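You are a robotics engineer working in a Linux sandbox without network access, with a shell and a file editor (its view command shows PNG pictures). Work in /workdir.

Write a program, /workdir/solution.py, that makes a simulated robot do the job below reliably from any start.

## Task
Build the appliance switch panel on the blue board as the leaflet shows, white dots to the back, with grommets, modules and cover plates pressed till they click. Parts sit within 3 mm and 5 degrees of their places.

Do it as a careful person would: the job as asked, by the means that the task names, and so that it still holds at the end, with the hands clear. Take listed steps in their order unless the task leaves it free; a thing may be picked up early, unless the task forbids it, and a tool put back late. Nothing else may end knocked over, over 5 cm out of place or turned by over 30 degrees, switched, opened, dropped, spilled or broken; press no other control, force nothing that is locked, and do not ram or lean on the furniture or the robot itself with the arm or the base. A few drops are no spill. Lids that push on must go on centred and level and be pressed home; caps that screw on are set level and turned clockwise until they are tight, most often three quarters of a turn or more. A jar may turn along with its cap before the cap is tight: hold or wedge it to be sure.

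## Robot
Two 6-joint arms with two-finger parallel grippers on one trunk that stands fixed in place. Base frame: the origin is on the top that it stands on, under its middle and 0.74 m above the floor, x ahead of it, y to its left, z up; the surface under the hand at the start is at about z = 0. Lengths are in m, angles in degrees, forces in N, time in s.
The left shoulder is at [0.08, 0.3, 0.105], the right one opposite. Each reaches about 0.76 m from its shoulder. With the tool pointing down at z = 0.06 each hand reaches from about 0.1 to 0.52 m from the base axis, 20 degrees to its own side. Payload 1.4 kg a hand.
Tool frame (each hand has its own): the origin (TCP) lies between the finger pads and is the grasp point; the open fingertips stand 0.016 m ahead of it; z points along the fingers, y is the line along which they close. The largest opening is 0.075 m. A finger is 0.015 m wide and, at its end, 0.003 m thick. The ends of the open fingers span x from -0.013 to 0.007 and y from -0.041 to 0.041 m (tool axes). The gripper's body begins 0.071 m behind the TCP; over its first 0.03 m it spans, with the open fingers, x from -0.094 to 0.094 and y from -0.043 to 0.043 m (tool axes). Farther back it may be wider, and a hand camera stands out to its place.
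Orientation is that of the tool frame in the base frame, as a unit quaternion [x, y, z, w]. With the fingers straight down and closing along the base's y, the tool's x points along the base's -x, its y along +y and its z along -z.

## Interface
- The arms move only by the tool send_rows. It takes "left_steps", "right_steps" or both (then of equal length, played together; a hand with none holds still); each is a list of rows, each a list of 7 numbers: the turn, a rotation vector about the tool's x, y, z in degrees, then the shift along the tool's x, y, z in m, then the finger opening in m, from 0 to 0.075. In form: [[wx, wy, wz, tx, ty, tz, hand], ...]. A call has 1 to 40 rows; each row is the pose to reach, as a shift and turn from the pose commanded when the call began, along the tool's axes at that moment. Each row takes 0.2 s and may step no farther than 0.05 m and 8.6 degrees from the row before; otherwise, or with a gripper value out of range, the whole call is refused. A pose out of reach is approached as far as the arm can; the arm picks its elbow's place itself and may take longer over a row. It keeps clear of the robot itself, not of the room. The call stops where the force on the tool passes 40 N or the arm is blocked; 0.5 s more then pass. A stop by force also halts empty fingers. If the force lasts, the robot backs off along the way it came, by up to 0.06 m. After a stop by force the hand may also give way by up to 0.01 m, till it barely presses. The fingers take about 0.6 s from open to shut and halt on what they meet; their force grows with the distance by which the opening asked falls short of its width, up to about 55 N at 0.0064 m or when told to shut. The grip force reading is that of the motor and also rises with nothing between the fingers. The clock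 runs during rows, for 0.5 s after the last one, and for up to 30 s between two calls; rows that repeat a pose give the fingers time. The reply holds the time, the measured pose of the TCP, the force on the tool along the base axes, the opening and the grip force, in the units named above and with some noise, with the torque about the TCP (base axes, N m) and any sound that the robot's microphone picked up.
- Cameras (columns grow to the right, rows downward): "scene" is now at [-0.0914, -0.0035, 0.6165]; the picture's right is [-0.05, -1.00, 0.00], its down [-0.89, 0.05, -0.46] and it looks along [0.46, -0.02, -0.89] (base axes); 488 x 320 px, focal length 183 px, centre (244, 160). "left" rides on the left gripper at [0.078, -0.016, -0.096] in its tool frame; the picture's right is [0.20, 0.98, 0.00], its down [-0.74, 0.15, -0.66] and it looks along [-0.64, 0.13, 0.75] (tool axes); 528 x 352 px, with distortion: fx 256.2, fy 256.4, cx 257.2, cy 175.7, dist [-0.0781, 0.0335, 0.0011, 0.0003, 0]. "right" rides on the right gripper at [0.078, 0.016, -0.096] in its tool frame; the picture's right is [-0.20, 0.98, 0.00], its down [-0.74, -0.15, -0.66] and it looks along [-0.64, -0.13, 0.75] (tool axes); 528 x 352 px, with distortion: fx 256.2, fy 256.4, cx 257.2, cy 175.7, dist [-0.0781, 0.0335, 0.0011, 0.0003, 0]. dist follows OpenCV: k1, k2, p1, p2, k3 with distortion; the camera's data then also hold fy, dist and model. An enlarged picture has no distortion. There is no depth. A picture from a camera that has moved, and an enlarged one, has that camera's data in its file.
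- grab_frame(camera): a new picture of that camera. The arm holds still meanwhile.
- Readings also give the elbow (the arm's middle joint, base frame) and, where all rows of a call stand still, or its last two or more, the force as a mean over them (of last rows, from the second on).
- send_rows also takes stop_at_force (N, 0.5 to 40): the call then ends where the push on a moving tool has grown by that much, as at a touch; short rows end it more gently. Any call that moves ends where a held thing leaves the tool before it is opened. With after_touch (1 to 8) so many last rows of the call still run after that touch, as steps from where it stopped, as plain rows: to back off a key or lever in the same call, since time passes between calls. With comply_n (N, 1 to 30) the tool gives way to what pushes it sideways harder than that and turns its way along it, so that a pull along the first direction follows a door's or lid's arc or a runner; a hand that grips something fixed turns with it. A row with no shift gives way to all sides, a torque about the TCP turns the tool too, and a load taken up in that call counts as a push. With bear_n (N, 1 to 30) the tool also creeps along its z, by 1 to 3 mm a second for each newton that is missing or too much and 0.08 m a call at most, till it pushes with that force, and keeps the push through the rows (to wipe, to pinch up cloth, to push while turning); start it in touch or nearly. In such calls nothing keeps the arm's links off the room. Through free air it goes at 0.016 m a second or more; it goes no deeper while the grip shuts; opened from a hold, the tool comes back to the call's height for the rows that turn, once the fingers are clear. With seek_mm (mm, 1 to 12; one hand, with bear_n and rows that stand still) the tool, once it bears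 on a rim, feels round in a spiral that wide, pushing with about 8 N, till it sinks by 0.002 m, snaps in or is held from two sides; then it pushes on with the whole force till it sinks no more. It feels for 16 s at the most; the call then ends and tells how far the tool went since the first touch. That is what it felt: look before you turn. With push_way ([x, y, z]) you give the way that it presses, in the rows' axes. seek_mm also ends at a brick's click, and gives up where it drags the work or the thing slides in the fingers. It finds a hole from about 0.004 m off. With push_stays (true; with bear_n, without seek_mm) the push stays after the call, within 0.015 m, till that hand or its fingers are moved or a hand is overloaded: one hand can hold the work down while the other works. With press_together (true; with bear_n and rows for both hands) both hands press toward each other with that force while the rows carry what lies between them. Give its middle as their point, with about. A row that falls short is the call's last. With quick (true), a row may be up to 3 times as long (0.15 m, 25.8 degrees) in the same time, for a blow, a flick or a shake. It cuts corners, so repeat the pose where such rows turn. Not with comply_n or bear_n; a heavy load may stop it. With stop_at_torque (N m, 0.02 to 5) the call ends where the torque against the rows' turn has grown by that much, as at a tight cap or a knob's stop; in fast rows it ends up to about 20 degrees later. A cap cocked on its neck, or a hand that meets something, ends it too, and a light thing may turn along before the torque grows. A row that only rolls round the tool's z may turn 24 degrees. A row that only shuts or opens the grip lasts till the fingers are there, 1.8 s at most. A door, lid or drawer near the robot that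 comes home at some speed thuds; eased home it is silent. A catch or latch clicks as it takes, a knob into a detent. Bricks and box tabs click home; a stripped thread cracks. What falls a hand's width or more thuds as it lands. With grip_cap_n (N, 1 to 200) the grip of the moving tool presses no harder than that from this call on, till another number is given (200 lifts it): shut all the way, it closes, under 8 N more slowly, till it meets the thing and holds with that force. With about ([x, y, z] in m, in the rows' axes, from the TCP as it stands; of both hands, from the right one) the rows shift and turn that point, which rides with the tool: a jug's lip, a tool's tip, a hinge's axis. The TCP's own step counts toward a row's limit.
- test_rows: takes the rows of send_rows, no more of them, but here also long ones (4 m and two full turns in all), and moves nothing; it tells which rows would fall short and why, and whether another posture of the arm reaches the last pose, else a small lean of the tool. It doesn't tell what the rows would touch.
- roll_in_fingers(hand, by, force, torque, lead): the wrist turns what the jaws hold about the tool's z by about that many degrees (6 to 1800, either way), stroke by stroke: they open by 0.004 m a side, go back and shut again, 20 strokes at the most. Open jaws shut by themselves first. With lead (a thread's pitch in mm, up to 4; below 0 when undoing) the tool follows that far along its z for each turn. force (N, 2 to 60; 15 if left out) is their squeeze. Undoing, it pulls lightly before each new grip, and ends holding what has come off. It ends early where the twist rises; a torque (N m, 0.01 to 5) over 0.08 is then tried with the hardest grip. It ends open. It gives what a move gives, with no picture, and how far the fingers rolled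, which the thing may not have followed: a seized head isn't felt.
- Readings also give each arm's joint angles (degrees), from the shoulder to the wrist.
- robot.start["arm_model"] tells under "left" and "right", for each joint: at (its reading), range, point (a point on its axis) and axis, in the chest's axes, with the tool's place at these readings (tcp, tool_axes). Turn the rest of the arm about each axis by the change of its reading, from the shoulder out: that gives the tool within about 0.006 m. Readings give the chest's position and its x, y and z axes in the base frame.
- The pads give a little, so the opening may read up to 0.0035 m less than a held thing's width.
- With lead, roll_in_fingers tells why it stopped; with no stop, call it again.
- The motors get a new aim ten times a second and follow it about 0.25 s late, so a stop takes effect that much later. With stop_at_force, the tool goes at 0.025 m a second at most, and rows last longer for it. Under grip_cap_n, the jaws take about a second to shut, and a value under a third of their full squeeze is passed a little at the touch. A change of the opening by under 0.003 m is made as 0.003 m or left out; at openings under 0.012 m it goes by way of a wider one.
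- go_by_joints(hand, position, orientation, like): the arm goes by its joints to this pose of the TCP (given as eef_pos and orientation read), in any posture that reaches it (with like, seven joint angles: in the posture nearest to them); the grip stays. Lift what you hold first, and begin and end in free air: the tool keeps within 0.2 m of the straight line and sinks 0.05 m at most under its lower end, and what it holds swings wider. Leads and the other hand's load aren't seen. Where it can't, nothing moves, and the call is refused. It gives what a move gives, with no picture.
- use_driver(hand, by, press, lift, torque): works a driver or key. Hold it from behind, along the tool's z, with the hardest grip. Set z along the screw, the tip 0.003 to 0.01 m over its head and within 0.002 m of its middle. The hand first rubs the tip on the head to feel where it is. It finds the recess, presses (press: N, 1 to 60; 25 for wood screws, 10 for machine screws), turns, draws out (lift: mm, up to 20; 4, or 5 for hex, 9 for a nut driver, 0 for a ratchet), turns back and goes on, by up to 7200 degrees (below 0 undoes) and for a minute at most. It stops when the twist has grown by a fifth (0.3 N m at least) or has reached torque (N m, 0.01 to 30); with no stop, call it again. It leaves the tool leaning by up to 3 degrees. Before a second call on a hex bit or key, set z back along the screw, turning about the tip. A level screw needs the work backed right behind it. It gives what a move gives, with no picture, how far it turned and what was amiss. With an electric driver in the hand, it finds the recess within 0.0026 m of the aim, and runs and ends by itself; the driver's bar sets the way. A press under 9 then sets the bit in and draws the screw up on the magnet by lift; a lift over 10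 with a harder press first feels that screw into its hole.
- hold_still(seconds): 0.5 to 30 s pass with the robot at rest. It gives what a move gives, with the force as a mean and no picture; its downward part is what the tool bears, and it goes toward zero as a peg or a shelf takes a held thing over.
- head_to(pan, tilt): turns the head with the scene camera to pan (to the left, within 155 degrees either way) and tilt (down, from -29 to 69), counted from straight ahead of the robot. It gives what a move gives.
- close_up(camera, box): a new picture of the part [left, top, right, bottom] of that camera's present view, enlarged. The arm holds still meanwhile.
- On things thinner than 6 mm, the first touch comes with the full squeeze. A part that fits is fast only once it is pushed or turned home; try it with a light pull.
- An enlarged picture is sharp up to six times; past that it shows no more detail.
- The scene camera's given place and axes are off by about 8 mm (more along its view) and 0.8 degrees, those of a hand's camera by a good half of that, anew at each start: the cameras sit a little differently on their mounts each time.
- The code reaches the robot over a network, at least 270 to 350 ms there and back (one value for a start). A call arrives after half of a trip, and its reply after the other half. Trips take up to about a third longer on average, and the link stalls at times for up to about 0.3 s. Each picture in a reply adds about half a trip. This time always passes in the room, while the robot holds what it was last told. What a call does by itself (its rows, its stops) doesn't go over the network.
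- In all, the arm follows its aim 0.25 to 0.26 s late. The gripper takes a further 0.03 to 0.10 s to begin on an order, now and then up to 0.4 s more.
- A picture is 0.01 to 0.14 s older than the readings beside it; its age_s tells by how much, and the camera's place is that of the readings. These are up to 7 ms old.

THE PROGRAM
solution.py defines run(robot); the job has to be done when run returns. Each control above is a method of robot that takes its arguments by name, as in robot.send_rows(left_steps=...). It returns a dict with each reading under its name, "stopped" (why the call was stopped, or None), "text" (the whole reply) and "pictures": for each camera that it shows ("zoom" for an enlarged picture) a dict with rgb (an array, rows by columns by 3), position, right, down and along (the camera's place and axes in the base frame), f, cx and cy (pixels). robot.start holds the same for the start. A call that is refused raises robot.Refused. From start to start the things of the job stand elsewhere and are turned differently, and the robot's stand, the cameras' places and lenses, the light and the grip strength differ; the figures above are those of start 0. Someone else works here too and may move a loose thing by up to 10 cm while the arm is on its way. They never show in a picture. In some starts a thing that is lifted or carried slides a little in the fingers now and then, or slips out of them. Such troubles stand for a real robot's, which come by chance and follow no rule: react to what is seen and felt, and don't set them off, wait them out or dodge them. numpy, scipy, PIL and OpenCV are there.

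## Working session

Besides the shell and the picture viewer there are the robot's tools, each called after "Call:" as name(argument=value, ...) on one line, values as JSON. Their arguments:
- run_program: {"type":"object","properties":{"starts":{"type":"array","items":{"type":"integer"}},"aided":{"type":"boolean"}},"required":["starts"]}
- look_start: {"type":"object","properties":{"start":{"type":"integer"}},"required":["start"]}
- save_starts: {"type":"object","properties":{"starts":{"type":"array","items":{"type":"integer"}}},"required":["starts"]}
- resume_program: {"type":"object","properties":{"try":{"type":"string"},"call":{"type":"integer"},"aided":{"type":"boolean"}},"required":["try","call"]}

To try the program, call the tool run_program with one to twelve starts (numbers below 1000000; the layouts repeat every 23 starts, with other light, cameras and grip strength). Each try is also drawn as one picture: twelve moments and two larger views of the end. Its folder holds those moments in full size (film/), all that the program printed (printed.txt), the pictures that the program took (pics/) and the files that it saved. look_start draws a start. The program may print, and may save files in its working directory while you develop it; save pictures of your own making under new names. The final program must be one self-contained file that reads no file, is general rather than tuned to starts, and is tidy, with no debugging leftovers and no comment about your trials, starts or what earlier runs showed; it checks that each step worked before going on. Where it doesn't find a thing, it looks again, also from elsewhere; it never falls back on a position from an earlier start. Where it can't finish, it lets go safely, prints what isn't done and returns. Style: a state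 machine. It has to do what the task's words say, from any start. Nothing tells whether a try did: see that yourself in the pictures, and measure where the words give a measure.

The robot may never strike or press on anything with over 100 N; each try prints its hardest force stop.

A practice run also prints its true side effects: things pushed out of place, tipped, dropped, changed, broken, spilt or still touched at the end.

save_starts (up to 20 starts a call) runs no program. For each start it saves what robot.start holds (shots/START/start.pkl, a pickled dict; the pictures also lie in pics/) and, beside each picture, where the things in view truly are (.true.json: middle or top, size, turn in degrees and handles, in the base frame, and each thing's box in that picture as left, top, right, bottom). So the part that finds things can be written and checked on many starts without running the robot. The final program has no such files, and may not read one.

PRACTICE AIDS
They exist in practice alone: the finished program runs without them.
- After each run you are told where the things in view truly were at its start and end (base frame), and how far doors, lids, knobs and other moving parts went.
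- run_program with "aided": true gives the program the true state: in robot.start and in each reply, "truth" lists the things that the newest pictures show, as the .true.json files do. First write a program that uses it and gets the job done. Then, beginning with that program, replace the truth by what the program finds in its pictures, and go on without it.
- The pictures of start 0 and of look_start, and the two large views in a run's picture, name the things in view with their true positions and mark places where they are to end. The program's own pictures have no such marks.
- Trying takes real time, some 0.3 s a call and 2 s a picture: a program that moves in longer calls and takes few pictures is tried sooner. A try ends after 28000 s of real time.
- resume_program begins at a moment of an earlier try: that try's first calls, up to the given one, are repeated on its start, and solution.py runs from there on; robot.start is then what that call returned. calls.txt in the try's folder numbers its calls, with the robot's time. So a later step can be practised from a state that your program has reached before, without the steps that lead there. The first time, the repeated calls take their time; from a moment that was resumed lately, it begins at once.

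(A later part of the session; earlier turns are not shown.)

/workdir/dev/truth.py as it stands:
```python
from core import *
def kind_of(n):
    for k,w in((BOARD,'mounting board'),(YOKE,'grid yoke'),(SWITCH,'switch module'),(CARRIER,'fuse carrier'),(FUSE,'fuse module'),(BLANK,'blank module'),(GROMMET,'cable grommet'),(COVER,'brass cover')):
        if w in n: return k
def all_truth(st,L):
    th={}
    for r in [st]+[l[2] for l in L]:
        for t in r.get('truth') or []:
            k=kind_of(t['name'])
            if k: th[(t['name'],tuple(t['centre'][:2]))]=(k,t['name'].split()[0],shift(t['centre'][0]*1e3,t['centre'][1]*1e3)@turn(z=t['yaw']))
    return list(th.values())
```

```bash
cd /workdir && cat src/70_planner*
```

```text
# ---------------------------------------------------------------- planner

# hold: the tool's pose in the part's axes; width: of the part there; opening: of the fingers before and after.
Grip = namedtuple('Grip', 'hold width opening')
# goal: the part's pose on the board, or on the table if it is only put down for a better hold.
Plan = namedtuple('Plan', 'grip goal on_board')
HOVER = 22.0            # how high over its hold the hand takes its last look
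LEANS = (0, 6, 12, 18, 24, 30, 36, -10, -20, -30)
POST = Shape().solid(circle(84, 0), circle(84, 700))
ARM_FOOT = Shape().solid(circle(84, 0), circle(84, 130))


def hold(kind, side, lean, along=0.0):
    """The tool's pose in a part's axes. At side 0 the camera is on its right; the hand leans that way."""
    tips = shift(along, 0, kind.grip + 6 * abs(np.sin(lean * DEG)))
    return tips @ turn(z=side) @ turn(x=180) @ turn(y=-lean) @ shift(z=-FINGERTIP)


def holds(kind, easy):
    """The ways to hold a part of this kind, with its width between the fingers, the best first."""
    sides = range(0, 360, 30) if kind is GROMMET else (0, 180, 270, 90) if kind.shape.small else (0, 180)
    ways = itertools.product(sides, LEANS[:2] if easy else LEANS, (0,) if easy or kind.shape.small else (0, 25, 50))
    ways = sorted(ways, key=lambda way: abs(way[1]) + 0.6 * way[2] + 20 * (way[0] % 180 == 90))
    found = [(hold(kind, side, lean, along), kind.waist[0 if side % 180 == 90 else 1]) for side, lean, along in ways]
    if kind.bar and not easy:
        ways = itertools.product(LEANS, (90, 270), (-1, 1))
        found += [(hold(kind, side, lean, end * (kind.waist[0] - kind.bar) / 2), kind.bar) for lean, side, end in ways]
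    return found


def outline(shape, z):
    """Points all round a shape, at this height."""
    corners = rectangle(*2 * shape.extent, z)
    return np.concatenate([np.linspace(corners[i - 1], corners[i], 10) for i in range(4)])


def backed(tool, distance):
    return tool @ shift(z=-distance)


class Planner:
    """Chooses holds and routes that the arm can reach and that keep clear of things."""

    def __init__(self, arm, world):
        self.arm, self.world = arm, world

    def obstacles(self, but=None):
        """For each thing in the way its shape, the inverse of its pose and the berth to give it."""
        fixed = [(POST, np.eye(4), 5), (ARM_FOOT, shift(*-self.arm.linkage.base), 0)]
        return fixed + [(thing.kind.shape, inv(thing.pose), 10 * (thing.kind is STAND))
                        for thing in self.world.things if thing.seen and thing is not but]

    @staticmethod
    def clearance(pose, spheres, obstacles, floor=-3):
        points, radii = apply(pose, spheres[:, :3]), spheres[:, 3]
        gap = (points[:, 2] - radii).min() - floor
        for shape, back, berth in obstacles:
            local = apply(back, points)
            near = np.abs(local[:, :2]).max(1) - radii < shape.extent.max() + berth + 20
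            if near.any():
                gap = min(gap, (shape.distance(local[near]) - radii[near]).min() - berth)
        return gap

    def reaches(self, tool, before, opening, obstacles, room):
        """Whether the hand can come straight to this pose from the one before, with this much room."""
        if any(self.arm.linkage.solve(pose, margin=4) is None for pose in (before, tool)):
            return False
        spheres = hand_spheres(opening, self.arm.camera.offset)
        way = (tool + share * (before - tool) for share in np.linspace(0, 1.5, 6))
        return all(self.clearance(pose, spheres, obstacles) > room for pose in way) and self.spares_itself(tool, before, opening)

    def spares_itself(self, tool, before, opening):
        """Whether the arm can get down to these poses and up again, even if they turn out a little closer in."""
        linkage = self.arm.linkage
        way = linkage.outward(tool)
        if norm(way) > CLOSE_IN:
            return True
        tool, before = (shift(*-7 * way / norm(way)) @ pose for pose in (tool, before))
        poses = [linkage.lifted(before, rise) for rise in (96, 64, 32, 16, 0)] + [linkage.lifted(tool, rise) for rise in (0, 16, 32)]
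        path = [linkage.solve_leaning(pose) for pose in poses]
        return all(joints is not None for joints in path) and self.arm.allows(path, opening)

    def takes(self, kind, pose, obstacles, easy=False):
        """The grips with which a part can be taken from this pose; the easy ones are upright and have room."""
        for room, spare in ((3, 12), (1.2, 7), (0.2, 4))[:1 if easy else 3]:
            for grasp, width in holds(kind, easy):
                if self.reaches(pose @ grasp, backed(pose @ grasp, HOVER), width + spare, obstacles, room):
                    yield Grip(grasp, width, width + spare)

    def fitting(self, kind, grips, seat, obstacles):
        """A plan that puts a part home with one of these grips, or None."""
        seats = [seat @ turn(z=yaw) for yaw in range(0, 360, 30)] if kind is GROMMET else [seat]
        for grip in grips:
            if grip.width in kind.waist and -grip.hold[2, 2] > np.cos(21 * DEG) and apply(grip.hold, TIPS)[2] < kind.grip + 4:
                for goal in sorted(seats, key=lambda goal: abs(heading(goal @ grip.hold))):
                    tool = self.world.board.pose @ goal @ grip.hold
                    if self.reaches(tool, raised(tool, kind.entry - kind.seat + 6), grip.width + 3, obstacles, 0.2):
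                        return Plan(grip, goal, True)
        return None

    def free_places(self, part, obstacles):
        """Poses on the table with room round them, the nearest first."""
        rim = np.insert(outline(part.kind.shape, 15), 3, 0, axis=1)
        spots = [part.pose[:2, 3]] + [np.array([x, y]) for x in range(180, 470, 30) for y in range(-480, 130, 30)]
        for x, y in sorted(spots, key=lambda spot: norm(spot - part.pose[:2, 3])):
            for yaw in (-90, -65, -115):
                pose = shift(x, y) @ turn(z=yaw)
                if norm(self.arm.linkage.outward(pose)) > CLOSE_IN and self.clearance(pose, rim, obstacles) > 12:
                    yield pose

    def resting(self, grips, places, obstacles):
        """A plan that puts a part down at one of these places with one of these grips, or None."""
        for grip, pose in itertools.product(grips, places):
            if self.reaches(pose @ grip.hold, raised(pose @ grip.hold, 10), grip.opening, obstacles, 1.2):
                return Plan(grip, pose, False)
        return None

    def plan(self, part, grips, seat, fitter):
        """Puts a part home with one of these grips, or else down where the fitter's planner finds it easy."""
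        kind, obstacles = part.kind, self.obstacles(part)
        grips, spare = itertools.tee(grips)
        plan = self.fitting(kind, grips, seat, obstacles) if self.arm is fitter.arm and part.found else None
        grips = list(itertools.islice(spare, 8)) if plan is None else []
        if grips:
            places = (pose for pose in self.free_places(part, obstacles)
                      if fitter.fitting(kind, fitter.takes(kind, pose, obstacles, easy=True), seat, obstacles))
            plan = self.resting(grips, itertools.islice(places, 30), obstacles)
        return plan

    def route(self, goal, load=None):
        """Joint readings that lead up, across and down to this pose of the hand, or to these readings."""
        arm, linkage = self.arm, self.arm.linkage
        opening = max(arm.opening, arm.asked)
        spheres, obstacles = hand_spheres(opening, arm.camera.offset), self.obstacles(load)
        if load is not None:
            rim = apply(load.offset, outline(load.kind.shape, 0))
            spheres = np.r_[spheres, np.c_[rim, np.zeros(len(rim))]]
        rises = np.arange(0, 161, 16)
        ups = [arm.joints] + [linkage.solve_leaning(linkage.lifted(arm.hand.pose, rise)) for rise in rises[1:]]
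        downs = [goal] if goal.ndim == 1 else [linkage.solve_leaning(linkage.lifted(goal, rise)) for rise in rises]
        ups, downs = (list(itertools.takewhile(lambda joints: joints is not None, leg)) for leg in (ups, downs))
        for i, j in sorted(itertools.product(range(len(ups)), range(len(downs))), key=lambda pair: norm(pair)):
            count = int(np.abs(ups[i] - downs[j]).max() / (2.5 * DEG)) + 3
            across = np.linspace(ups[i], downs[j], count)
            scattered = across[np.argsort(np.arange(-1, count - 1) * 0.618 % 1)]
            if all(self.clearance(linkage.truly(joints)[0], spheres, obstacles, floor=30) > 14 for joints in scattered):
                if arm.allows(across[::count // 30 + 1], opening + 10):
                    return ups[1:i + 1] + downs[j::-1]
        raise Setback('there is no free way')
```

```bash
cd /workdir && cat src/80_job*
```

```text
# ---------------------------------------------------------------- job

# Joint readings, in degrees, from which the hand camera looks down on the table.
LOOKOUTS = np.radians([(0, -10, 100, 70, 60, 90), (30, -10, 100, 70, 60, 90), (30, 15, 65, 80, 60, 90),
                       (-15, 5, 80, 78, 60, 90), (-40, -10, 100, 70, 60, 90), (-65, -20, 105, 80, 60, 90),
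                       (-15, -25, 110, 85, 120, -90), (15, 5, 80, 78, 120, -90)])
PARKED = np.radians((-50, -30, 110, 75, 90, 0))
TRIES = 12              # for each step of the leaflet
PRESSES = (6, 10, 14, 18, 22, 26, 30, 34, 37, 42, 48)       # N
DITHER = ((0, 0), (0, 0.7), (0, -0.7), (0.7, 0), (-0.7, 0))     # of the aim, after a part has jammed
IN_HAND, SLID, SEATED = spread(1.5, 2, 1.2, 1), spread(7, 4, 4, 4), spread(0.4, 0.7, 0.6, 0.4)
ROUGH, FINE, LINED_UP = spread(1.5, 1.5, 1.5, 4), spread(1, 1, 1, 0.8), spread(0.6, 0.6, 0.6, 1.8)
AS_PLANNED, HOME = spread(3, 4, 3, 1.8), spread(3.5, 3.5, 2.2, 1.8)


class State(Enum):
    PREPARE = auto()
    SEARCH = auto()
    CHOOSE = auto()
    SWAP = auto()
    APPROACH = auto()
    GRASP = auto()
    CARRY = auto()
    SET_DOWN = auto()
    ALIGN = auto()
    INSERT = auto()
    PRESS = auto()
    RELEASE = auto()
    CHECK = auto()
    RECOVER = auto()
    GIVE_UP = auto()
    FINISH = auto()
    END = auto()


AFTER_SETBACK = {State.GIVE_UP: State.FINISH, State.FINISH: State.END}      # all other states go on to RECOVER


class Job:
    """The state machine. Each state is a method that gives the next state or raises a Setback.

    The right arm, the fitter, builds the panel; the left one hands on what is out of its reach.
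    """

    def __init__(self, robot):
        self.robot, self.belief = robot, Belief()
        self.fitter, self.helper = (Arm(robot, side, self.belief) for side in ('right', 'left'))
        self.world = World(self.belief, self.fitter)
        self.board = self.world.board
        self.fitted = []        # the parts of the steps that are done
        self.part = self.plan = None
        self.tries = self.misses = self.jams = 0

    def run(self, state=State.PREPARE):
        while state is not State.END:
            try:
                state = getattr(self, state.name.lower())()
            except (Setback, self.robot.Refused) as setback:
                print(f'{state.name}: {setback}')
                state = AFTER_SETBACK.get(state, State.RECOVER)
        for step in LEAFLET[len(self.fitted):]:
            print(f'Not done: the {step.colour} {step.kind.name} in the {"back" if step.y == BACK else "front"} box.')

    # What the states share.

    @property
    def arm(self):
        return self.world.arm

    @property
    def other_arm(self):
        return self.helper if self.arm is self.fitter else self.fitter

    @property
    def planner(self):
        return Planner(self.arm, self.world)

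    @property
    def step(self):
        return LEAFLET[len(self.fitted)]

    @property
    def load(self):
        """The part in hand, if any."""
        return self.part if self.part is not None and self.part.parent is self.arm.hand else None

    @property
    def present_grip(self):
        return self.plan.grip._replace(hold=inv(self.part.offset))

    @property
    def held_as_planned(self):
        return within(off(self.present_grip.hold, self.plan.grip.hold), AS_PLANNED)

    @property
    def clicked(self):
        return self.arm.sounds[-1:] in (['snap'], ['click'])

    @property
    def host(self):
        """What the part of this step fits into, and that thing's own seat on the board."""
        step = self.step
        for done, part in reversed(list(zip(LEAFLET, self.fitted))):
            if done.y == step.y and (done.kind is YOKE or step.kind is CARRIER and done.kind is FUSE and done.x == step.x):
                return part, seat_of(done)
        return self.board, np.eye(4)

    @property
    def target(self):
        """Where the part in hand is to end."""
        host, seat = self.host
        return host.pose @ inv(seat) @ self.plan.goal if self.plan.on_board else self.plan.goal

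    def hand_at(self, height):
        """The hand's pose that holds the part this high over its target."""
        place = raised(self.target, height) @ shift(*DITHER[self.jams % len(DITHER)])
        return self.arm.attainable(place @ inv(self.part.offset))

    def go(self, goal):
        self.arm.travel(self.planner.route(goal, self.load), pace=35 if self.load is None else 20)

    def rise(self, height):
        return self.arm.reach(self.arm.attainable(raised(self.arm.hand.pose, height)), ROUGH)

    def lookouts(self, things):
        """The lookouts, those first that face where these things were last seen."""
        def aside(lookout):
            back = inv(self.arm.linkage.truly(lookout)[0] @ self.arm.camera.offset)
            rays = [apply(back, thing.pose[:3, 3]) for thing in things if thing.seen]
            return min((-ray[2] / norm(ray) for ray in rays), default=0)
        return sorted(LOOKOUTS + np.radians([4, 3, -2, -2, 0, 6]) * np.sin(2 * self.tries), key=aside)

    def survey(self, lookout):
        self.go(lookout)
        if self.load is None:
            if not self.arm.calibrated:
                self.arm.calibrate()
            if self.arm.asked > 0:
                self.arm.grip(0)
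        self.world.discover()

    def watch(self):
        """Looks at the part and at its place, and gives its twist from there."""
        part, world, host = self.part, self.world, self.host[0]
        around = apply(self.target, rectangle(*2 * part.kind.shape.extent + 40, part.kind.entry - part.kind.seat))
        view = self.arm.snap(np.r_[part.corners, around])
        world.confirm(view, self.board)
        if host is not self.board:
            world.track(view, host, SEATED)
        world.confirm(view, part, SLID)
        return off(part.pose, self.target)

    # The states.

    def prepare(self):
        for arm, posture in ((self.helper, PARKED), (self.fitter, LOOKOUTS[0])):
            arm.travel([np.r_[arm.joints[0], posture[1:]], posture])
        return State.SEARCH

    def search(self):
        """Looks from one place after another till nothing is missing."""
        for lookout in self.lookouts(self.world.missing()):
            if all(thing is self.load for thing in self.world.missing()):
                break
            self.survey(lookout)
        return State.CHOOSE

    def choose(self):
        """Picks the part for the next step, the arm, the grip and where to take it."""
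        if len(self.fitted) == len(LEAFLET):
            return State.FINISH
        self.tries += 1
        if self.tries > TRIES:
            return State.GIVE_UP
        if not self.board.found:
            raise Setback('the board is not to be found')
        step, fitter = self.step, Planner(self.fitter, self.world)
        if self.load is not None:
            plan = self.planner.plan(self.part, [self.present_grip], seat_of(step), fitter)
            if plan is None:
                raise Setback(f'there is no place for the {self.part}')
            self.plan = plan
            return State.CARRY
        parts = [thing for thing in self.world.things if thing.found and thing not in self.fitted
                 and thing.kind is step.kind and thing.colour == step.colour]
        parts = [part for part in parts if part.parent is self.board] or parts
        for arm in (self.arm, self.other_arm):
            planner = Planner(arm, self.world)
            for part in sorted(parts, key=lambda part: norm(part.pose[:3, 3] - arm.linkage.base)):
                grips = itertools.islice(planner.takes(part.kind, part.pose, planner.obstacles(part)), self.misses % 4, None)
                plan = planner.plan(part, grips, seat_of(step), fitter)
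                if plan is not None:
                    self.part, self.plan = part, plan
                    return State.APPROACH if arm is self.arm else State.SWAP
        raise Setback(f'no {step.colour} {step.kind.name} is in reach')

    def swap(self):
        """Parks one arm and brings out the other."""
        self.go(PARKED)
        self.world.arm = self.other_arm
        self.survey(self.lookouts([self.part])[0])
        return State.SEARCH

    def approach(self):
        """Brings the open fingers round the part, looking at it on the way."""
        arm, part, grip = self.arm, self.part, self.plan.grip
        planned = part.pose
        arm.asked = grip.opening
        self.go(backed(planned @ grip.hold, HOVER + 20))
        for distance, limits in ((HOVER, ROUGH), (0, FINE), (0, FINE)):
            self.world.confirm(arm.snap(part.corners), part)
            if not within(off(part.pose, planned), spread(8, 8, 10, 10)):
                return State.CHOOSE
            if not arm.reach(backed(part.pose @ grip.hold, distance), limits):
                self.misses += 1
                raise Setback(f'the fingers meet something at the {part}')
        return State.GRASP

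    def grasp(self):
        """Shuts the fingers, lifts the part a little and sees how it is held."""
        arm, part, grip = self.arm, self.part, self.plan.grip
        arm.grip(0)
        if not -5 < arm.opening - grip.width < 7:
            arm.grip(grip.opening)
            self.misses += 1
            raise Setback(f'the fingers have missed the {part}')
        offset = inv(arm.hand.pose) @ part.pose
        part.attach(arm.hand, shift(y=-offset[1, 3]) @ offset, IN_HAND)
        if not self.rise(10):
            raise Setback(f'the {part} does not come up')
        self.world.confirm(arm.snap(part.corners), part, SLID)
        return State.CARRY if self.held_as_planned else State.CHOOSE

    def carry(self):
        kind = self.part.kind
        self.go(self.hand_at(kind.hover - kind.seat if self.plan.on_board else 15))
        return State.ALIGN if self.plan.on_board else State.SET_DOWN

    def set_down(self):
        """Lowers the part on to the table and lets go of it."""
        arm, part = self.arm, self.part
        part.found = self.world.look(part, SLID)
        for height in (6, -1):
            if not arm.reach(self.hand_at(height), LINED_UP, pace=3):
                break
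        arm.push()
        arm.grip(self.plan.grip.opening)
        part.put_down(spread(0.2, 3, 2, 0.3))
        arm.reach(arm.attainable(backed(arm.hand.pose, HOVER)), ROUGH)
        return State.SEARCH if arm is self.fitter else State.SWAP

    def align(self):
        """Lines the part up, by sight, just over where it starts to fit."""
        kind = self.part.kind
        entry = kind.entry - kind.seat
        self.belief.loosen(self.board.slot, spread(0.05, 0.3, 0.7, 0.1))
        self.belief.loosen(self.part.slot, IN_HAND / 4)
        self.arm.sounds.clear()
        self.watch()
        for height, limits in ((entry + 12, ROUGH), (entry + 4, LINED_UP)):
            for _ in range(3):
                if not self.held_as_planned:
                    return State.CHOOSE
                if not self.arm.reach(self.hand_at(height), limits, pace=4):
                    raise Setback(f'the {self.part} does not get over its place')
                self.watch()
                if within(off(self.arm.hand.pose, self.hand_at(height)), 1.4 * limits):
                    break
        return State.INSERT

    def insert(self):
        """Lowers the part into its place till it rests there."""
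        kind = self.part.kind
        entry = kind.entry - kind.seat
        for height in np.linspace(entry - 3, 0.5, int(entry / 8) + 2):
            if not self.arm.reach(self.hand_at(height), spread(1.2, 1.2, 1, 2), pace=2):
                break
        self.arm.push(3, self.part.pose[:3, 3])
        if not within(self.watch(), spread(5, 5, 2.5, 4.5)):
            self.jams += 1
            raise Setback(f'the {self.part} has jammed')
        return State.PRESS

    def press(self):
        """Presses the part home: lightly, or harder and harder if it has to click."""
        point, clicks = self.part.pose[:3, 3], self.part.kind.clicks
        for force in PRESSES if clicks else PRESSES[:1]:
            if self.clicked or not self.arm.push(force, point):
                break
        self.arm.push()
        if clicks and not self.clicked:
            self.jams += 1
            raise Setback(f'the {self.part} does not click')
        return State.RELEASE

    def release(self):
        """Lets go of the part in its place and draws the fingers off it."""
        arm, part = self.arm, self.part
        arm.grip(max(arm.opening + 1, self.plan.grip.width) + 4)
        part.attach(self.board, inv(self.board.pose) @ self.target, SEATED)
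        self.belief.loosen(arm.hand.slot, JOLTED)
        self.rise(max(BOX_RIM - part.kind.seat, 0) + 14)
        return State.CHECK

    def check(self):
        """A part is home if its click has held, or else if it is seen there. If not, it is taken again."""
        part = self.part
        if self.clicked if part.kind.clicks else within(self.watch(), HOME):
            self.fitted.append(part)
            self.tries = self.misses = self.jams = 0
        else:
            print(f'CHECK: the {part} is not home')
        return State.CHOOSE

    def recover(self):
        """Lets up and finds out whether the part is still in hand."""
        self.tries += 1
        if self.tries > TRIES:
            return State.GIVE_UP
        self.arm.push()
        if self.load is not None and self.arm.opening < 0.6 * self.plan.grip.width:
            print(f'RECOVER: the {self.part} has slipped out')
            self.part.put_down(ON_TABLE)
            self.part.found = False
        return State.SWAP if self.arm is self.helper and self.load is None else State.SEARCH

    def give_up(self):
        """Puts down what is in hand."""
        if self.load is not None:
            planner, obstacles = self.planner, self.planner.obstacles(self.part)
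            self.plan = planner.resting([self.present_grip], planner.free_places(self.part, obstacles), obstacles) or self.plan
            self.carry()
            self.set_down()
        return State.FINISH

    def finish(self):
        self.go(PARKED)
        return State.END


def seat_of(step):
    return shift(step.x, step.y, step.kind.seat)


def run(robot):
    Job(robot).run()
```

```bash
cd /workdir && ls dev runs | head -80 && cat dev/build.py dev/rec.py dev/opt.py dev/trace.py dev/dbg.py dev/brief.py dev/lg.py dev/ed.py
```

```text
dev:
D4.pkl
__pycache__
ba.py
ba2.py
ba3.py
brief.py
build.py
cal1.py
cal4.pkl
cal5.py
cal5_011_start1.pkl
cal5_011_start13.pkl
cal5_011_start4.pkl
cal6.py
core.py
db.py
db2.py
db3.py
dbg.py
e1.py
e2.py
e3.py
e4.py
ed.py
fing.py
fr1.py
kin0.py
lay.py
leaf.py
leaf2.py
lg.py
mod0.py
mot0.py
mot1.py
opt.py
ov.py
rec.py
selfD.pkl
selfan.py
selfan2.py
selfmap.py
sh.py
show.py
stiff.py
sup.py
t1.py
t10.py
t11.py
t12.py
t2.py
t3.py
t4.py
t5.py
t6.py
t7.py
t8.py
t9.py
trace.py
truth.py
vis0.py

runs:
002_start1
003_start0
004_start19
005_start0
006_start0
007_start0
008_start0
009_start0
010_start0
011_start1
011_start13
011_start4
011_start9
012_start0
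012_start4
013_start0
014_start0
"""build.py [extra dev files...]: concatenates src/*.py (+ extras) into solution.py; always writes dev/core.py"""
import sys,glob
core='\n\n'.join(open(f).read() for f in sorted(glob.glob('/workdir/src/*.py')))
open('/workdir/dev/core.py','w').write(core)
open('/workdir/solution.py','w').write(core+''.join('\n\n'+open('/workdir/dev/'+f).read() for f in sys.argv[1:]))
import pickle as _pk, time as _time, sys as _sys, io as _io, zlib as _zl, base64 as _b64
np.set_printoptions(precision=2,suppress=True,linewidth=200)
_U=np.r_[[1/DEG]*3,[1]*3]
_FITS=[]; _REC=[]
def _name(shape):
    for k in KINDS+(STAND,):
        if k.shape is shape: return k.name
    return float(2*abs(shape.corners[0,1]))
_vi,_vm=View.__init__,View.match
def _init(s,p):
    _vi(s,p); s.index=len(_REC[0].log)-1 if _REC else -1
def _match(s,shape,pose,cov,scene):
    r=_vm(s,shape,pose,cov,scene); f=_sys._getframe(1)
    _FITS.append(dict(i=s.index,by=f.f_code.co_name+'<'+f.f_back.f_code.co_name,shape=_name(shape),pose=pose,cov=cov,scene=[(_name(a),b) for a,b in scene],r=tuple(r)))
    return r
View.__init__,View.match=_init,_match
def _slim(r): return {**r,'pictures':{c:{a:b for a,b in p.items() if a!='rgb'} for c,p in (r.get('pictures') or {}).items()}}
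class Rec:
    """records every call"""
    def __init__(s,robot): s._r=robot; s.start=robot.start; s.log=[]; s.Refused=robot.Refused; s.tag=''; _REC[:]=[s]; _FITS.clear(); s.chk={}
    def __getattr__(s,n):
        def f(**k):
            r=getattr(s._r,n)(**k); s.log.append((n,k,_slim(r),s.tag))
            ex=[x for x in r.get('text','').split('\n') if x and not x.startswith(('left_','right_','chest','head','clock','left joints','right joints','stops so far'))]
            if ex and n not in('close_up','grab_frame','test_rows'): print('   >>',len(s.log)-1,' | '.join(ex)[:300])
            return r
        return f
    def save(s): _pk.dump((s.start,s.log),open('log.pkl','wb')); _pk.dump(_FITS,open('fits.pkl','wb')); _pk.dump(s.chk,open('chk.pkl','wb'))
def _dump(J):
    """the job's state, with classes, kinds and the robot by name"""
    G=globals(); names={id(v):k for k,v in G.items() if isinstance(v,(Kind,type,Shape)) and not k.startswith('_') and (not isinstance(v,type) or v.__module__==Job.__module__)}
    class P(_pk.Pickler):
        def persistent_id(s,o):
            if o is J.robot: return 'robot'
            if isinstance(o,View): return ('view',o.focal,tuple(o.centre),tuple(o.size))
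            return names.get(id(o))
    b=_io.BytesIO(); keep=[a.reply for a in(J.fitter,J.helper)]
    for a in(J.fitter,J.helper): a.reply={k:v for k,v in a.reply.items() if k not in('pictures','truth','arm_model')}
    P(b).dump({k:v for k,v in J.__dict__.items() if not callable(v) or k=='robot'})
    J.fitter.reply,J.helper.reply=keep
    return _zl.compress(b.getvalue(),1)
def _load(data,robot):
    class Un(_pk.Unpickler):
        def persistent_load(s,p):
            if p=='robot': return robot
            if isinstance(p,tuple):
                v=View.__new__(View); v.focal,v.centre,v.size=p[1],np.array(p[2]),np.array(p[3]); return v
            return globals()[p]
    J=Job.__new__(Job); J.__dict__.update(Un(_io.BytesIO(_zl.decompress(data))).load()); return J
def kind_of(n):
    for k,w in((BOARD,'mounting board'),(YOKE,'grid yoke'),(SWITCH,'switch module'),(CARRIER,'fuse carrier'),(FUSE,'fuse module'),(BLANK,'blank module'),(GROMMET,'cable grommet'),(COVER,'brass cover')):
        if w in n: return k
_STOP=17
_STOP=globals().get('_STOP',17); _RESUME=globals().get('_RESUME')
def _trace(J,robot):
    for st in State:
        n=st.name.lower()
        if hasattr(J,n):
            def w(f=getattr(J,n),n=n):
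                robot.tag=n
                if n=='choose' and len(J.fitted)>=_STOP: return State.FINISH
                if n in('choose','recover','search'): robot.chk[len(robot.log),n]=_dump(J)
                x=''
                if n=='approach': g=J.plan.grip; x='%s at %s side %d lean %d%s%s'%(J.part,J.part.pose[:3,3].round(),heading(g.hold),np.degrees(np.arccos(-g.hold[2,2])),'' if J.plan.on_board else ' RELAY','' if J.arm is J.fitter else ' LEFT')
                if n=='carry': x='open %.1f in hand %s'%(J.arm.opening,off(J.present_grip.hold,J.plan.grip.hold)*_U)
                if n=='release': x='F %s'%[round(max(l[2].get('right_contact_force',[0,0,0])[2] for l in robot.log[-3:]))]
                print('[%d t%.0f] %s %s'%(len(robot.log),J.arm.reply['clock'],n,x))
                r=f()
                if n=='search': print('   missing',[str(t) for t in J.world.missing()])
                return r
            setattr(J,n,w)
    def watch(f=J.watch):
        e=f(); s=[x['r'][3] for x in _FITS if x['i']==len(robot.log)-1][::2]
        print('     %d'%(len(robot.log)-1),e*_U,'F',np.array(J.arm.reply['right_contact_force']),np.array(s)); return e
    J.watch=watch
_print=print
def print(*a):
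    with open('trace.txt','a') as f: _print(*a,file=f)
def run(robot):
    robot=Rec(robot)
    try:
        if _RESUME: J=_load(_b64.b85decode(_RESUME[1]),robot); state=State[_RESUME[0].upper()]
        else: J=Job(robot); state=State.PREPARE
        _trace(J,robot); J.run(state); _print('fitted',len(J.fitted),'calls',len(robot.log))
    finally: robot.save()
import sys,pickle,time; sys.path.insert(0,'/workdir/dev')
from core import *
from sh import load,mont,rundir
np.set_printoptions(precision=2,suppress=True,linewidth=200)
U=np.r_[[1/DEG]*3,[1]*3]
def draw(view,items,scene=(),k=2,im=None):
    if im is None: im=cv2.resize((255*(view.rgb/255.)**.7).astype(np.uint8),None,fx=k,fy=k,interpolation=cv2.INTER_CUBIC)
    for sh,T in items:
        P,_,_=view.samples(sh,T,[s for s in scene if s[1] is not T])
        for x,y in np.round((view.project(P)+.5)*k-.5).astype(int): im[y,x]=(255,0,255); im[y,x+1]=(0,255,0); im[y+1,x]=(255,0,255); im[y+1,x+1]=(0,255,0)
    return im
class Fake:
    def __init__(s,run): s.start,s.log=load(run); s.i=0
    def __getattr__(s,n):
        def f(**k):
            while s.log[s.i][0]!=n: s.i+=1
            s.i+=1; s.last=s.log[s.i-1][2]; return s.last
        return f
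import glob
KN={k.name:k for k in KINDS+(STAND,)}
def shape_of(n): return KN[n].shape if isinstance(n,str) else hand_shape(round(n,1))
def fits(d):
    d=rundir(d); L=load(d.split('/')[-1])[1]; F=pickle.load(open(d+'/fits.pkl','rb')); V={}
    for f in F:
        f['pic']=list(L[f['i']][2]['pictures'].values())[0]; f['r']=Match(*f['r']); f['sc']=[(shape_of(a),b) for a,b in f['scene']]; f['run']=d.split('/')[-1]
    return F
def job(run,i=None):
    """the job's state at the last checkpoint up to call i"""
    import core
    G=core.__dict__
    if '_load' not in G: exec(open('/workdir/dev/rec.py').read().replace('View.__init__,View.match=_init,_match',''),G)
    C=pickle.load(open(rundir(run)+'/chk.pkl','rb')); key=[k for k in C if i is None or k[0]<=i][-1]
    class R: Refused=KeyError
    return G['_load'](C[key],R())
"""brief.py run [from to]: compact trace"""
import sys,glob,re
from sh import rundir
d=rundir(sys.argv[1]); out=''; a,b=(map(int,sys.argv[2:4]) if len(sys.argv)>2 else (0,99999)); i=0; prev=''
for l in open(d+'/trace.txt'):
    l=l.rstrip(); m=re.match(r'\[(\d+) t\d+\] (\w+) *(.*)',l); w=re.match(r' +(\d+) \[(.*?)\]',l)
    if m: i=int(m[1])
    if not a<=i<=b or l.startswith(('....','Not done')) or 'missing []' in l: continue
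    if m:
        if m[2]=='approach': out+='\n%d %s'%(i,m[3].replace(' side 0','').replace(' lean 0',''))
        elif m[2]=='carry':
            v=[float(x) for x in re.findall(r'-?[\d.]+',m[3])]; out+=' c(o%.0f x%.1f z%.1f r%.0f)'%(v[0],v[4],v[6],max(map(abs,v[1:4])))
        elif m[2]=='release': out+=' F%.0f'%float(re.findall(r'-?[\d.]+',m[3])[-1])
        elif m[2] not in('choose','grasp','press','check'): out+=' %d:%s'%(i,m[2][:3])
        prev=m[2]
    elif w:
        v=[float(x) for x in w[2].split()]
        out+='.' if prev=='align' else ' (%.1f %.1f %.1f)'%tuple(v[3:])
    elif 'heard' in l and '|' not in l: out+=' '+l.split('heard:')[1].strip().upper()
    else: out+=' <'+re.sub(r' +',' ',l.replace('right hand out of reach, approached as far as the arm can','OOR').replace('; the commanded pose is now the measured one','')).strip()[:130]+'>'
print(re.sub(r' +',' ',out))
from dbg import *
st,L=load(rundir(sys.argv[1]).split('/')[-1]); a,b=map(int,sys.argv[2].split(':'))
for i in range(a,b):
    n,k,r,tag=L[i]
    if 'right_eef_pos' not in r: continue
    s=k.get('right_steps'); o={x:y for x,y in k.items() if 'steps' not in x and x!='push_way'}
    print(i,tag,n,len(s) if s else '',(np.array(s[-1])*([1]*3+[1e3]*4)).round(1) if s else '',o or '','t%.1f'%r['clock'],np.array(r['right_eef_pos'])*1e3,'F',np.array(r['right_contact_force']),'o%.1f'%(r['right_opening']*1e3),'g',r['right_grip_force'],r['stopped'] or '')
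if len(sys.argv)>3: print(L[int(sys.argv[3])][2]['text'],L[int(sys.argv[3])][2].keys())
def sub(f,a,b,n=1):
    p='/workdir/'+(f if '/' in f else 'src/'+f); s=open(p).read(); assert s.count(a)>=1,(f,a); assert n==0 or s.count(a)==1,('many',f,a); open(p,'w').write(s.replace(a,b))
```

```bash
cd /workdir && cat dev/lay.py dev/t12.py dev/sh.py dev/ov.py dev/db.py; ls runs/025_start17 | head -20; du -sh runs; df -h /workdir | tail -1
```

```text
from dbg import *
import json
from truth import kind_of
STANDS={13:(528,-262)}
def layout(n):
    st=pickle.load(open(f'/workdir/shots/{n}/start.pkl','rb')); th={}
    for f in glob.glob(f'/workdir/shots/{n}/pics/*.true.json'):
        for t in json.load(open(f))['things']:
            k=kind_of(t['name'])
            if k: th[t['name'],tuple(t['centre'][:2])]=(k,t['name'].split()[0],shift(t['centre'][0]*1e3,t['centre'][1]*1e3)@turn(z=t['yaw']))
    class R:
        start=st
        def test_rows(**k): return dict(text='')
    J=Job(R); W=J.world
    for k,c,T in th.values():
        t=[t for t in W.missing(k) if t.colour==c or len(k.colours)==1][0]; t.attach(None,T,np.zeros(6)); t.seen=t.found=True
    W.stand.attach(None,shift(*STANDS.get(n,(W.board.pose[0,3]+225,W.board.pose[1,3]-20)))@turn(z=-90),np.zeros(6)); W.stand.seen=W.stand.found=True
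    return J
def descr(G):
    return 's%d l%d a%d'%(round(heading(G))%360,round(np.arctan2(-G[:3,2]@np.r_[G[:2,0]/norm(G[:2,0]),0],-G[2,2])/DEG),round(apply(G,TIPS)[0]))
if __name__=='__main__':
  for n in map(int,sys.argv[1:]):
    J=layout(n); W=J.world; out=[]; t0=time.time()
    for s in LEAFLET:
        C=[t for t in W.things if t not in J.fitted and t.kind is s.kind and t.colour==s.colour]; o=s.kind.name[:2]+':'; J.tries=0; J.part=C[0]
        if not any(t.found for t in C): C[0].attach(W.board,seat_of(s),np.zeros(6)); C[0].seen=C[0].found=True; J.fitted.append(C[0]); continue
        for _ in range(4):
            try: st=J.choose()
            except Setback as e: o+='NONE%s'%[np.r_[t.pose[:2,3],heading(t.pose)].round() for t in C if t.found]; J.part=[t for t in C if t.found][0]; break
            p=J.plan
            if p.on_board: o+=descr(p.grip.hold); break
            o+='%s(%s %dmm %d°) '%('L' if st is State.SWAP else 'R',descr(p.grip.hold),*apart(J.part.pose,p.goal)); J.part.attach(None,p.goal,np.zeros(6))
        out.append(o); J.part.attach(W.board,seat_of(s),np.zeros(6)); J.fitted.append(J.part)
    print(n,'%.0fs'%(time.time()-t0),' | '.join(x for x in out if not x.endswith(':s0 l0 a0')).replace(' a0','').replace('s0 ',''),flush=True)
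from lay import *
def mock(J):
    class R:
        Refused=KeyError
        def test_rows(s,**k): return dict(text='')
    J.robot=J.fitter.robot=J.helper.robot=R()
if __name__=='__main__':
    J=job('025:0',200); W=J.world; mock(J)
    for t in W.things: print(t,np.r_[t.pose[:3,3],heading(t.pose)].round(),t.found,t.parent is None)
    st,L=load('025_start0')
    for i in range(44,82,4): print(i,L[i][0],L[i][2]['text'][:260])
    st,L=load('025_start6')
    for i in range(52,136,8): print(i,L[i][0],len(L[i][1].get('right_steps',[])),L[i][2]['text'][:260])
"""sh.py run cols scale [tags or indices or a:b] -> pics/m.png"""
import sys,pickle,glob,numpy as np,cv2
from PIL import Image
def rundir(d): return sorted(glob.glob('/workdir/runs/*'))[-1] if d=='last' else sorted(glob.glob('/workdir/runs/'+(d.replace(':','_start') if ':' in d else d if '_' in d else d+'_*')))[-1]
class Lazy(dict):
    def __missing__(s,k):
        assert k=='rgb'; return np.array(Image.open(s['file']))[...,:3]
def load(d):
    d=rundir(d); st,L=pickle.load(open(d+'/log.pkl','rb')); Z=[r for n,k,r,t in L if n=='close_up']
    fs=sorted(glob.glob(d+'/pics/*zoom.png'),key=lambda f:int(f.split('/')[-1].split('_')[0]))
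    for r,f in zip(Z[::-1],fs[::-1]): r['pictures']['zoom']=Lazy(r['pictures']['zoom'],file=f)
    return st,L
def mont(ims,cols,k=1,out='m'):
    w,h=int(528*k),int(352*k); M=np.zeros((h*((len(ims)+cols-1)//cols),w*cols,3),np.uint8)
    for i,m in enumerate(ims): M[i//cols*h:][:h,i%cols*w:][:,:w]=cv2.resize(m,(w,h),interpolation=cv2.INTER_AREA if m.shape[1]>w else cv2.INTER_CUBIC)
    Image.fromarray(M).save(f'/workdir/pics/{out}.png')
if __name__=='__main__':
    st,L=load(sys.argv[1]); sel=sys.argv[4:]; ims=[]
    for i,(n,k,r,tag) in enumerate(L):
        if n=='close_up' and(tag in sel or str(i) in sel or any(':' in s and int(s.split(':')[0])<=i<int(s.split(':')[1]) for s in sel)):
            m=r['pictures']['zoom']['rgb'].copy(); cv2.putText(m,str(i),(4,22),0,.7,(255,0,255),2); ims.append(m)
    mont(ims,int(sys.argv[2]),float(sys.argv[3])); print(len(ims))
"""ov.py run cols scale idx... : overlays the last fit of each shape on these pictures"""
from dbg import *
F=fits(sys.argv[1]); ims=[]
for a in sys.argv[4:]:
    i,_,nm=a.partition('/'); G=[f for f in F if f['i']==int(i) and(not nm or f['shape']==nm)]; v=View(G[0]['pic']); im=None
    for f in {(f['shape'],tuple((f['pose'][:3,3]/12).round())):f for f in G}.values():
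        im=draw(v,[(shape_of(f['shape']),f['r'].pose)],f['sc'],im=im); print(i,f['by'],f['shape'],'sup %.2f share %.2f'%(f['r'].support,f['r'].share),to_twist(inv(f['pose'])@f['r'].pose)*U)
    cv2.putText(im,i,(4,40),0,1.4,(255,0,255),3); ims.append(im)
mont(ims,int(sys.argv[2]),float(sys.argv[3]))
from dbg import *
def table(run):
    st,L=load(run)
    class R: start=st
    A=Arm(R,'right',Belief()); K=A.linkage; rows=[]
    for i,(n,k,r,tag) in enumerate(L):
        if n!='send_rows' or 'right_steps' not in k: continue
        s=np.array(k['right_steps'][-1]); aim=A.aim@from_twist(np.r_[s[:3]*DEG,s[3:6]*1e3]); q0=A.joints; l0=A.lead; c0=q0+l0
        A.reply=r; A.note(A.reading); bad=r['stopped'] or 'out of reach' in r['text']; A.aim=A.reading if bad else aim
        if not bad: rows.append(dict(i=i,tag=tag,n=len(k['right_steps']),dq=(A.joints-q0)/DEG,dc=(A.joints+A.lead-c0)/DEG,lead=A.lead/DEG,l0=l0/DEG,lev=K.levers(A.joints),F=np.array(r['right_contact_force']),q=A.joints/DEG,t=r['clock'],T=np.array(r['right_wrist_torque'])))
    return rows
if __name__=='__main__':
    rows=table(sys.argv[1]); np.set_printoptions(formatter={'float':lambda x:'%6.2f'%x})
    for a in sys.argv[2:]:
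        a,b=map(int,a.split(':'))
        for r in rows:
            if a<=r['i']<b: print(r['i'],r['tag'][:4],'dc',r['dc'][:4],'dq',r['dq'][:4],'lead',r['lead'],'F',r['F'])
calls.txt
chk.pkl
film
film.png
fits.pkl
log.pkl
pics
printed.txt
solution.py
trace.txt
1.7G	runs
/dev/vda        252G  3.2G   78G   4% /
```

```bash
cd /workdir/dev && for s in 5 6 17; do echo "== $s"; python3 brief.py 025:$s | cut -c1-700 | tail -14; done
```

```text
== 5
 0:pre 2:sea <SEARCH: there is no free way> 56:rec 57:sea <SEARCH: there is no free way> 80:rec 81:sea <SEARCH: there is no free way> 105:rec 106:sea <SEARCH: there is no free way> 130:rec 131:sea <SEARCH: there is no free way> 154:rec 155:sea <SEARCH: there is no free way> 179:rec 180:sea <SEARCH: there is no free way> 204:rec 205:sea <SEARCH: there is no free way> 228:rec 229:sea <SEARCH: there is no free way> 253:rec 254:sea <SEARCH: there is no free way> 278:rec 279:sea <SEARCH: there is no free way> 302:rec 303:sea <SEARCH: there is no free way> 326:rec 327:sea <SEARCH: there is no free way> 351:rec 351:giv 351:fin
== 6
 0:pre 2:sea
41 black grommet at [ 202. -353. 0.] side -149 c(o26 x-0.1 z-0.4 r0) <CARRY: there is no free way> 136:rec 137:sea c(o26 x0.0 z0.0 r0) <CARRY: there is no free way> 217:rec 218:sea c(o26 x0.0 z0.0 r0) <CARRY: there is no free way> 298:rec 299:sea c(o26 x0.0 z0.0 r0) <CARRY: there is no free way> 379:rec 380:sea c(o25 x0.0 z0.0 r0) <CARRY: there is no free way> 460:rec 461:sea c(o25 x0.0 z0.0 r0) <CARRY: there is no free way> 541:rec 542:sea 542:giv c(o25 x0.0 z0.0 r0) 544:set 556:fin
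== 17
 0:pre 2:sea <SEARCH: there is no free way> 95:rec 96:sea <SEARCH: there is no free way> 123:rec 124:sea
138 black grommet at [ 217. -386. 0.] c(o26 x-0.2 z0.2 r0) 153:ali.... 166:ins (0.5 -0.2 1.5) SNAP F19
180 black grommet at [ 443. -259. 0.] c(o26 x-0.9 z-0.5 r0) 198:ali... 209:ins (0.1 0.3 1.0) SNAP F20
226 steel yoke at [181. 102. 0.] c(o49 x-0.6 z-0.3 r1) 242:ali... 247:ins (0.3 -0.3 0.1) F6 (0.2 -0.6 0.2)
258 steel yoke at [287. 153. -1.] lean 11 c(o49 x0.1 z-1.0 r0) 273:ali... 283:ins (0.6 -0.2 -0.0) F6 (0.3 -0.2 -0.2)
293 red switch at [ 391. -312. 0.] c(o35 x0.7 z-0.2 r0) 306:ali... 311:ins (0.2 0.3 1.7) SNAP F22
328 green switch at [ 285. -251. 0.] c(o35 x-0.3 z-0.4 r0) 341:ali.... 351:ins (-0.4 0.3 1.3) SNAP F24
368 blue switch at [ 248. -462. 0.] c(o35 x1.0 z0.5 r0) 379:ali... 384:ins (-0.4 0.3 1.0) SNAP F22
403 yellow switch at [ 167. -304. -0.] c(o41 x-0.4 z-1.4 r0) 416:ali... 422:ins (-0.3 -0.2 1.4) SNAP F21
440 grey blank at [ 362. -249. -0.] c(o35 x0.5 z0.1 r0) 454:ali... 460:ins (-0.5 0.5 1.4) SNAP F22
476 white fuse at [ 296. -312. 0.] c(o35 x0.6 z0.1 r0) 492:ali.... 504:ins (-0.5 0.2 1.5) SNAP F20 <>> 519 stopped in row 3 (right hand): the held thing left the tool>
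520 white fuse at [ 347. -416. 0.] lean 6 c(o35 x-0.7 z-0.4 r0) <>> 535 stopped in row 13 (right hand): the held thing left the tool> <CARRY: the arm was stopped on its way (stopped in row 13 (right hand): the held thing left the tool)> 536:rec <RECOVER: the white fuse has slipped out> 537:sea <SEARCH: there is no free way> 561:rec 562:sea <SEARCH: there is no free way> 587:rec 588:sea <missing ['white fuse']>
606 white fuse at [ 414. -389. 0.] lean 6 c(o35 x0.2 z-0.0 r0) 618:ali... 624:ins (-0.3 0.6 1.3) SNAP F22 <CHOOSE: no white fuse is in reach> 641:rec 642:sea <SEARCH: there is no free way> 667:rec 668:sea <missing ['white fuse']> <CHOOSE: no white fuse is in reach> 696:rec 697:sea <missing ['white fuse']> <CHOOSE: no white fuse is in reach> 724:rec 725:sea <missing ['white fuse']> <CHOOSE: no white fuse is in reach> 742:rec 743:sea <SEARCH: there is no free way> 767:rec 768:sea <missing ['white fuse']> <CHOOSE: no white fuse is in reach> 786:rec 787:sea <SEARCH: there is no free way> 811:rec 811:giv 811:fin
```

View /workdir/runs/025_start17/film.png

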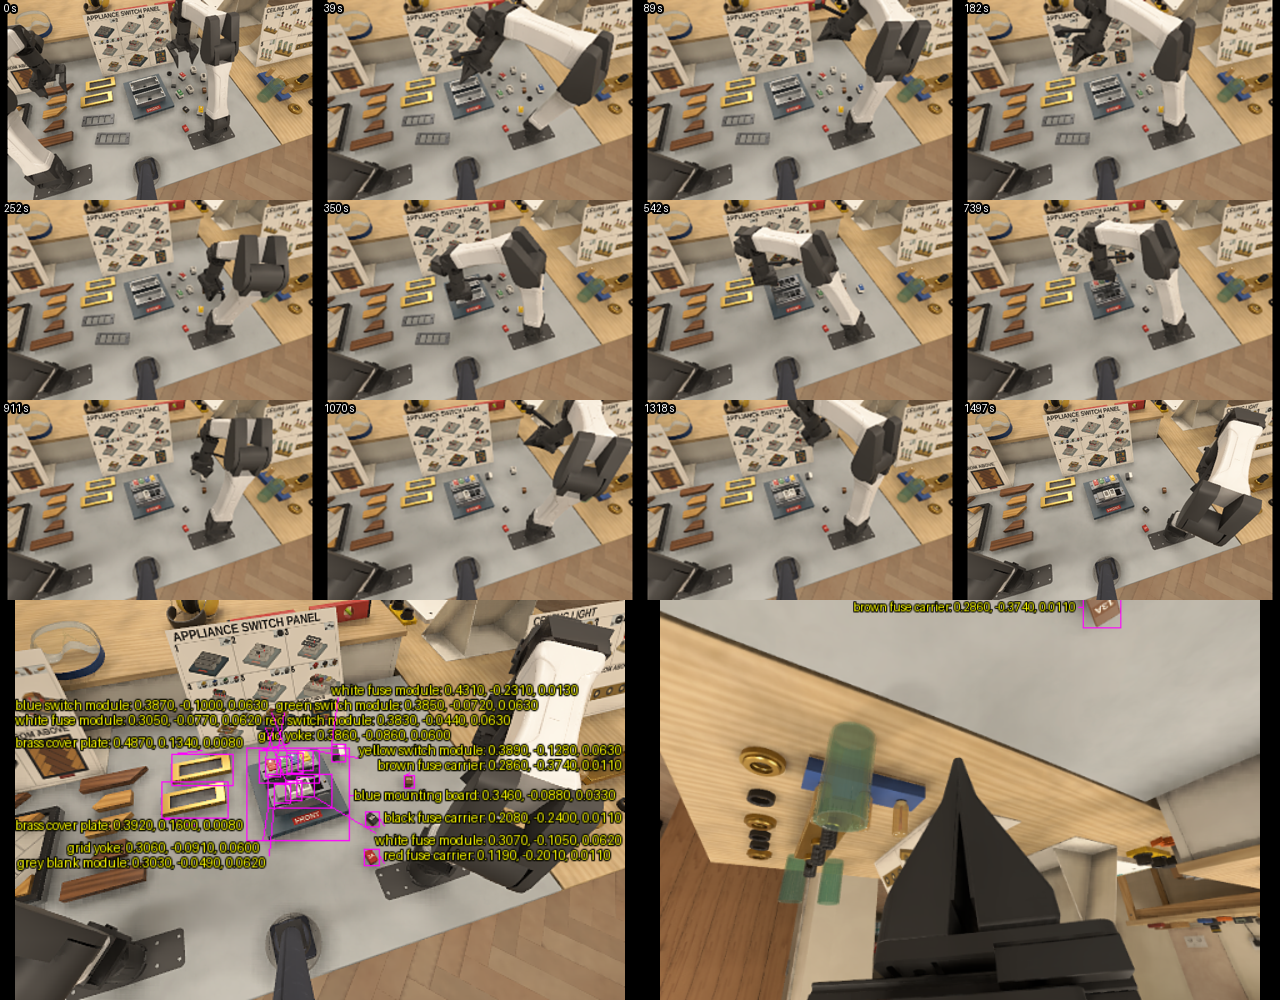

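```bash
cd /workdir/dev && for s in 1 13 14; do echo "== $s"; python3 brief.py 025:$s | cut -c1-900 | grep -n -i -E "cover|slip|left the" ; done
```

```text
== 1
9:273 blue switch at [ 459. -335. 0.] c(o35 x1.1 z0.2 r0) 286:ali... 295:ins (-0.3 -0.2 1.4) SNAP F16 <>> 307 stopped in row 3 (right hand): the held thing left the tool>
19:630 brass cover at [417. 68. -0.] lean 6 c(o59 x-0.2 z1.1 r0) 653:ali... 662:ins (-0.1 0.5 0.1) SNAP F16
20:675 brass cover at [524. 114. -0.] side -90 lean 29 RELAY <>> 675 stopped in row 4 (right hand): the held thing left the tool> <APPROACH: the arm was stopped on its way (stopped in row 4 (right hand): the held thing left the tool)> 676:rec 677:sea
21:677 brass cover at [524. 114. -0.] side -90 lean 29 RELAY <GRASP: the brass cover is not where it was> 697:rec 698:sea <missing ['brass cover']> c(o20 x0.0 z0.0 r0) 699:set 714:sea
22:718 brass cover at [362. 121. -0.] side 180 lean 10 c(o59 x-0.1 z-0.9 r0) 732:ali... 737:ins (0.7 0.3 11.0) <INSERT: the brass cover has jammed> 742:rec 743:sea c(o59 x0.0 z0.0 r0) 744:ali.... 751:ins (1.8 0.3 11.4) <INSERT: the brass cover has jammed> 756:rec 757:sea c(o59 x0.0 z0.0 r0) 758:ali... 763:ins (-0.6 -0.1 0.8) SNAP F11 774:fin
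== 13
7:230 green switch at [ 284. -275. 0.] c(o35 x0.8 z0.1 r0) 242:ali.... 256:ins (-0.1 0.4 1.2) SNAP F24 <>> 272 stopped in row 3 (right hand): the held thing left the tool>
19:696 brass cover at [386. 75. -0.] lean 11 c(o58 x-0.4 z-1.6 r2) 714:ali..... 728:ins (0.0 -2.3 4.9) <INSERT: the brass cover has jammed> 736:rec 737:sea c(o58 x0.0 z0.0 r0) 738:ali... 747:ins (-0.2 -1.1 5.3) <INSERT: the brass cover has jammed> 753:rec 754:sea c(o58 x0.0 z0.0 r0) 755:ali..... 773:ins (-2.9 -0.1 13.9) <INSERT: the brass cover has jammed> 778:rec 779:sea <CHOOSE: there is no place for the brass cover> 782:rec 783:sea <CHOOSE: there is no place for the brass cover> 786:rec 787:sea <CHOOSE: there is no place for the brass cover> 790:rec 791:sea 791:giv c(o58 x0.0 z0.0 r0) 792:set 811:fin <FINISH: 0.0815 is not a number from 0 to 0.075>
== 14
18:601 black carrier at [ 124. -242. -0.] side -90 lean 19 RELAY c(o18 x0.0 z-0.9 r0) <>> 614 stopped in row 4 (right hand): the held thing left the tool> <CARRY: the arm was stopped on its way (stopped in row 4 (right hand): the held thing left the tool)> 615:rec <RECOVER: the black carrier has slipped out> 616:sea
21:687 brass cover at [405. 100. -0.] lean 18 <APPROACH: the hand cannot reach its place> 690:rec 691:sea
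22:691 brass cover at [408. 105. 0.] lean 18 c(o58 x0.0 z0.0 r0) 712:ali.... 725:ins (-0.1 0.1 0.6) SNAP F12
23:737 brass cover at [488. 78. -0.] side -90 lean 18 RELAY
```

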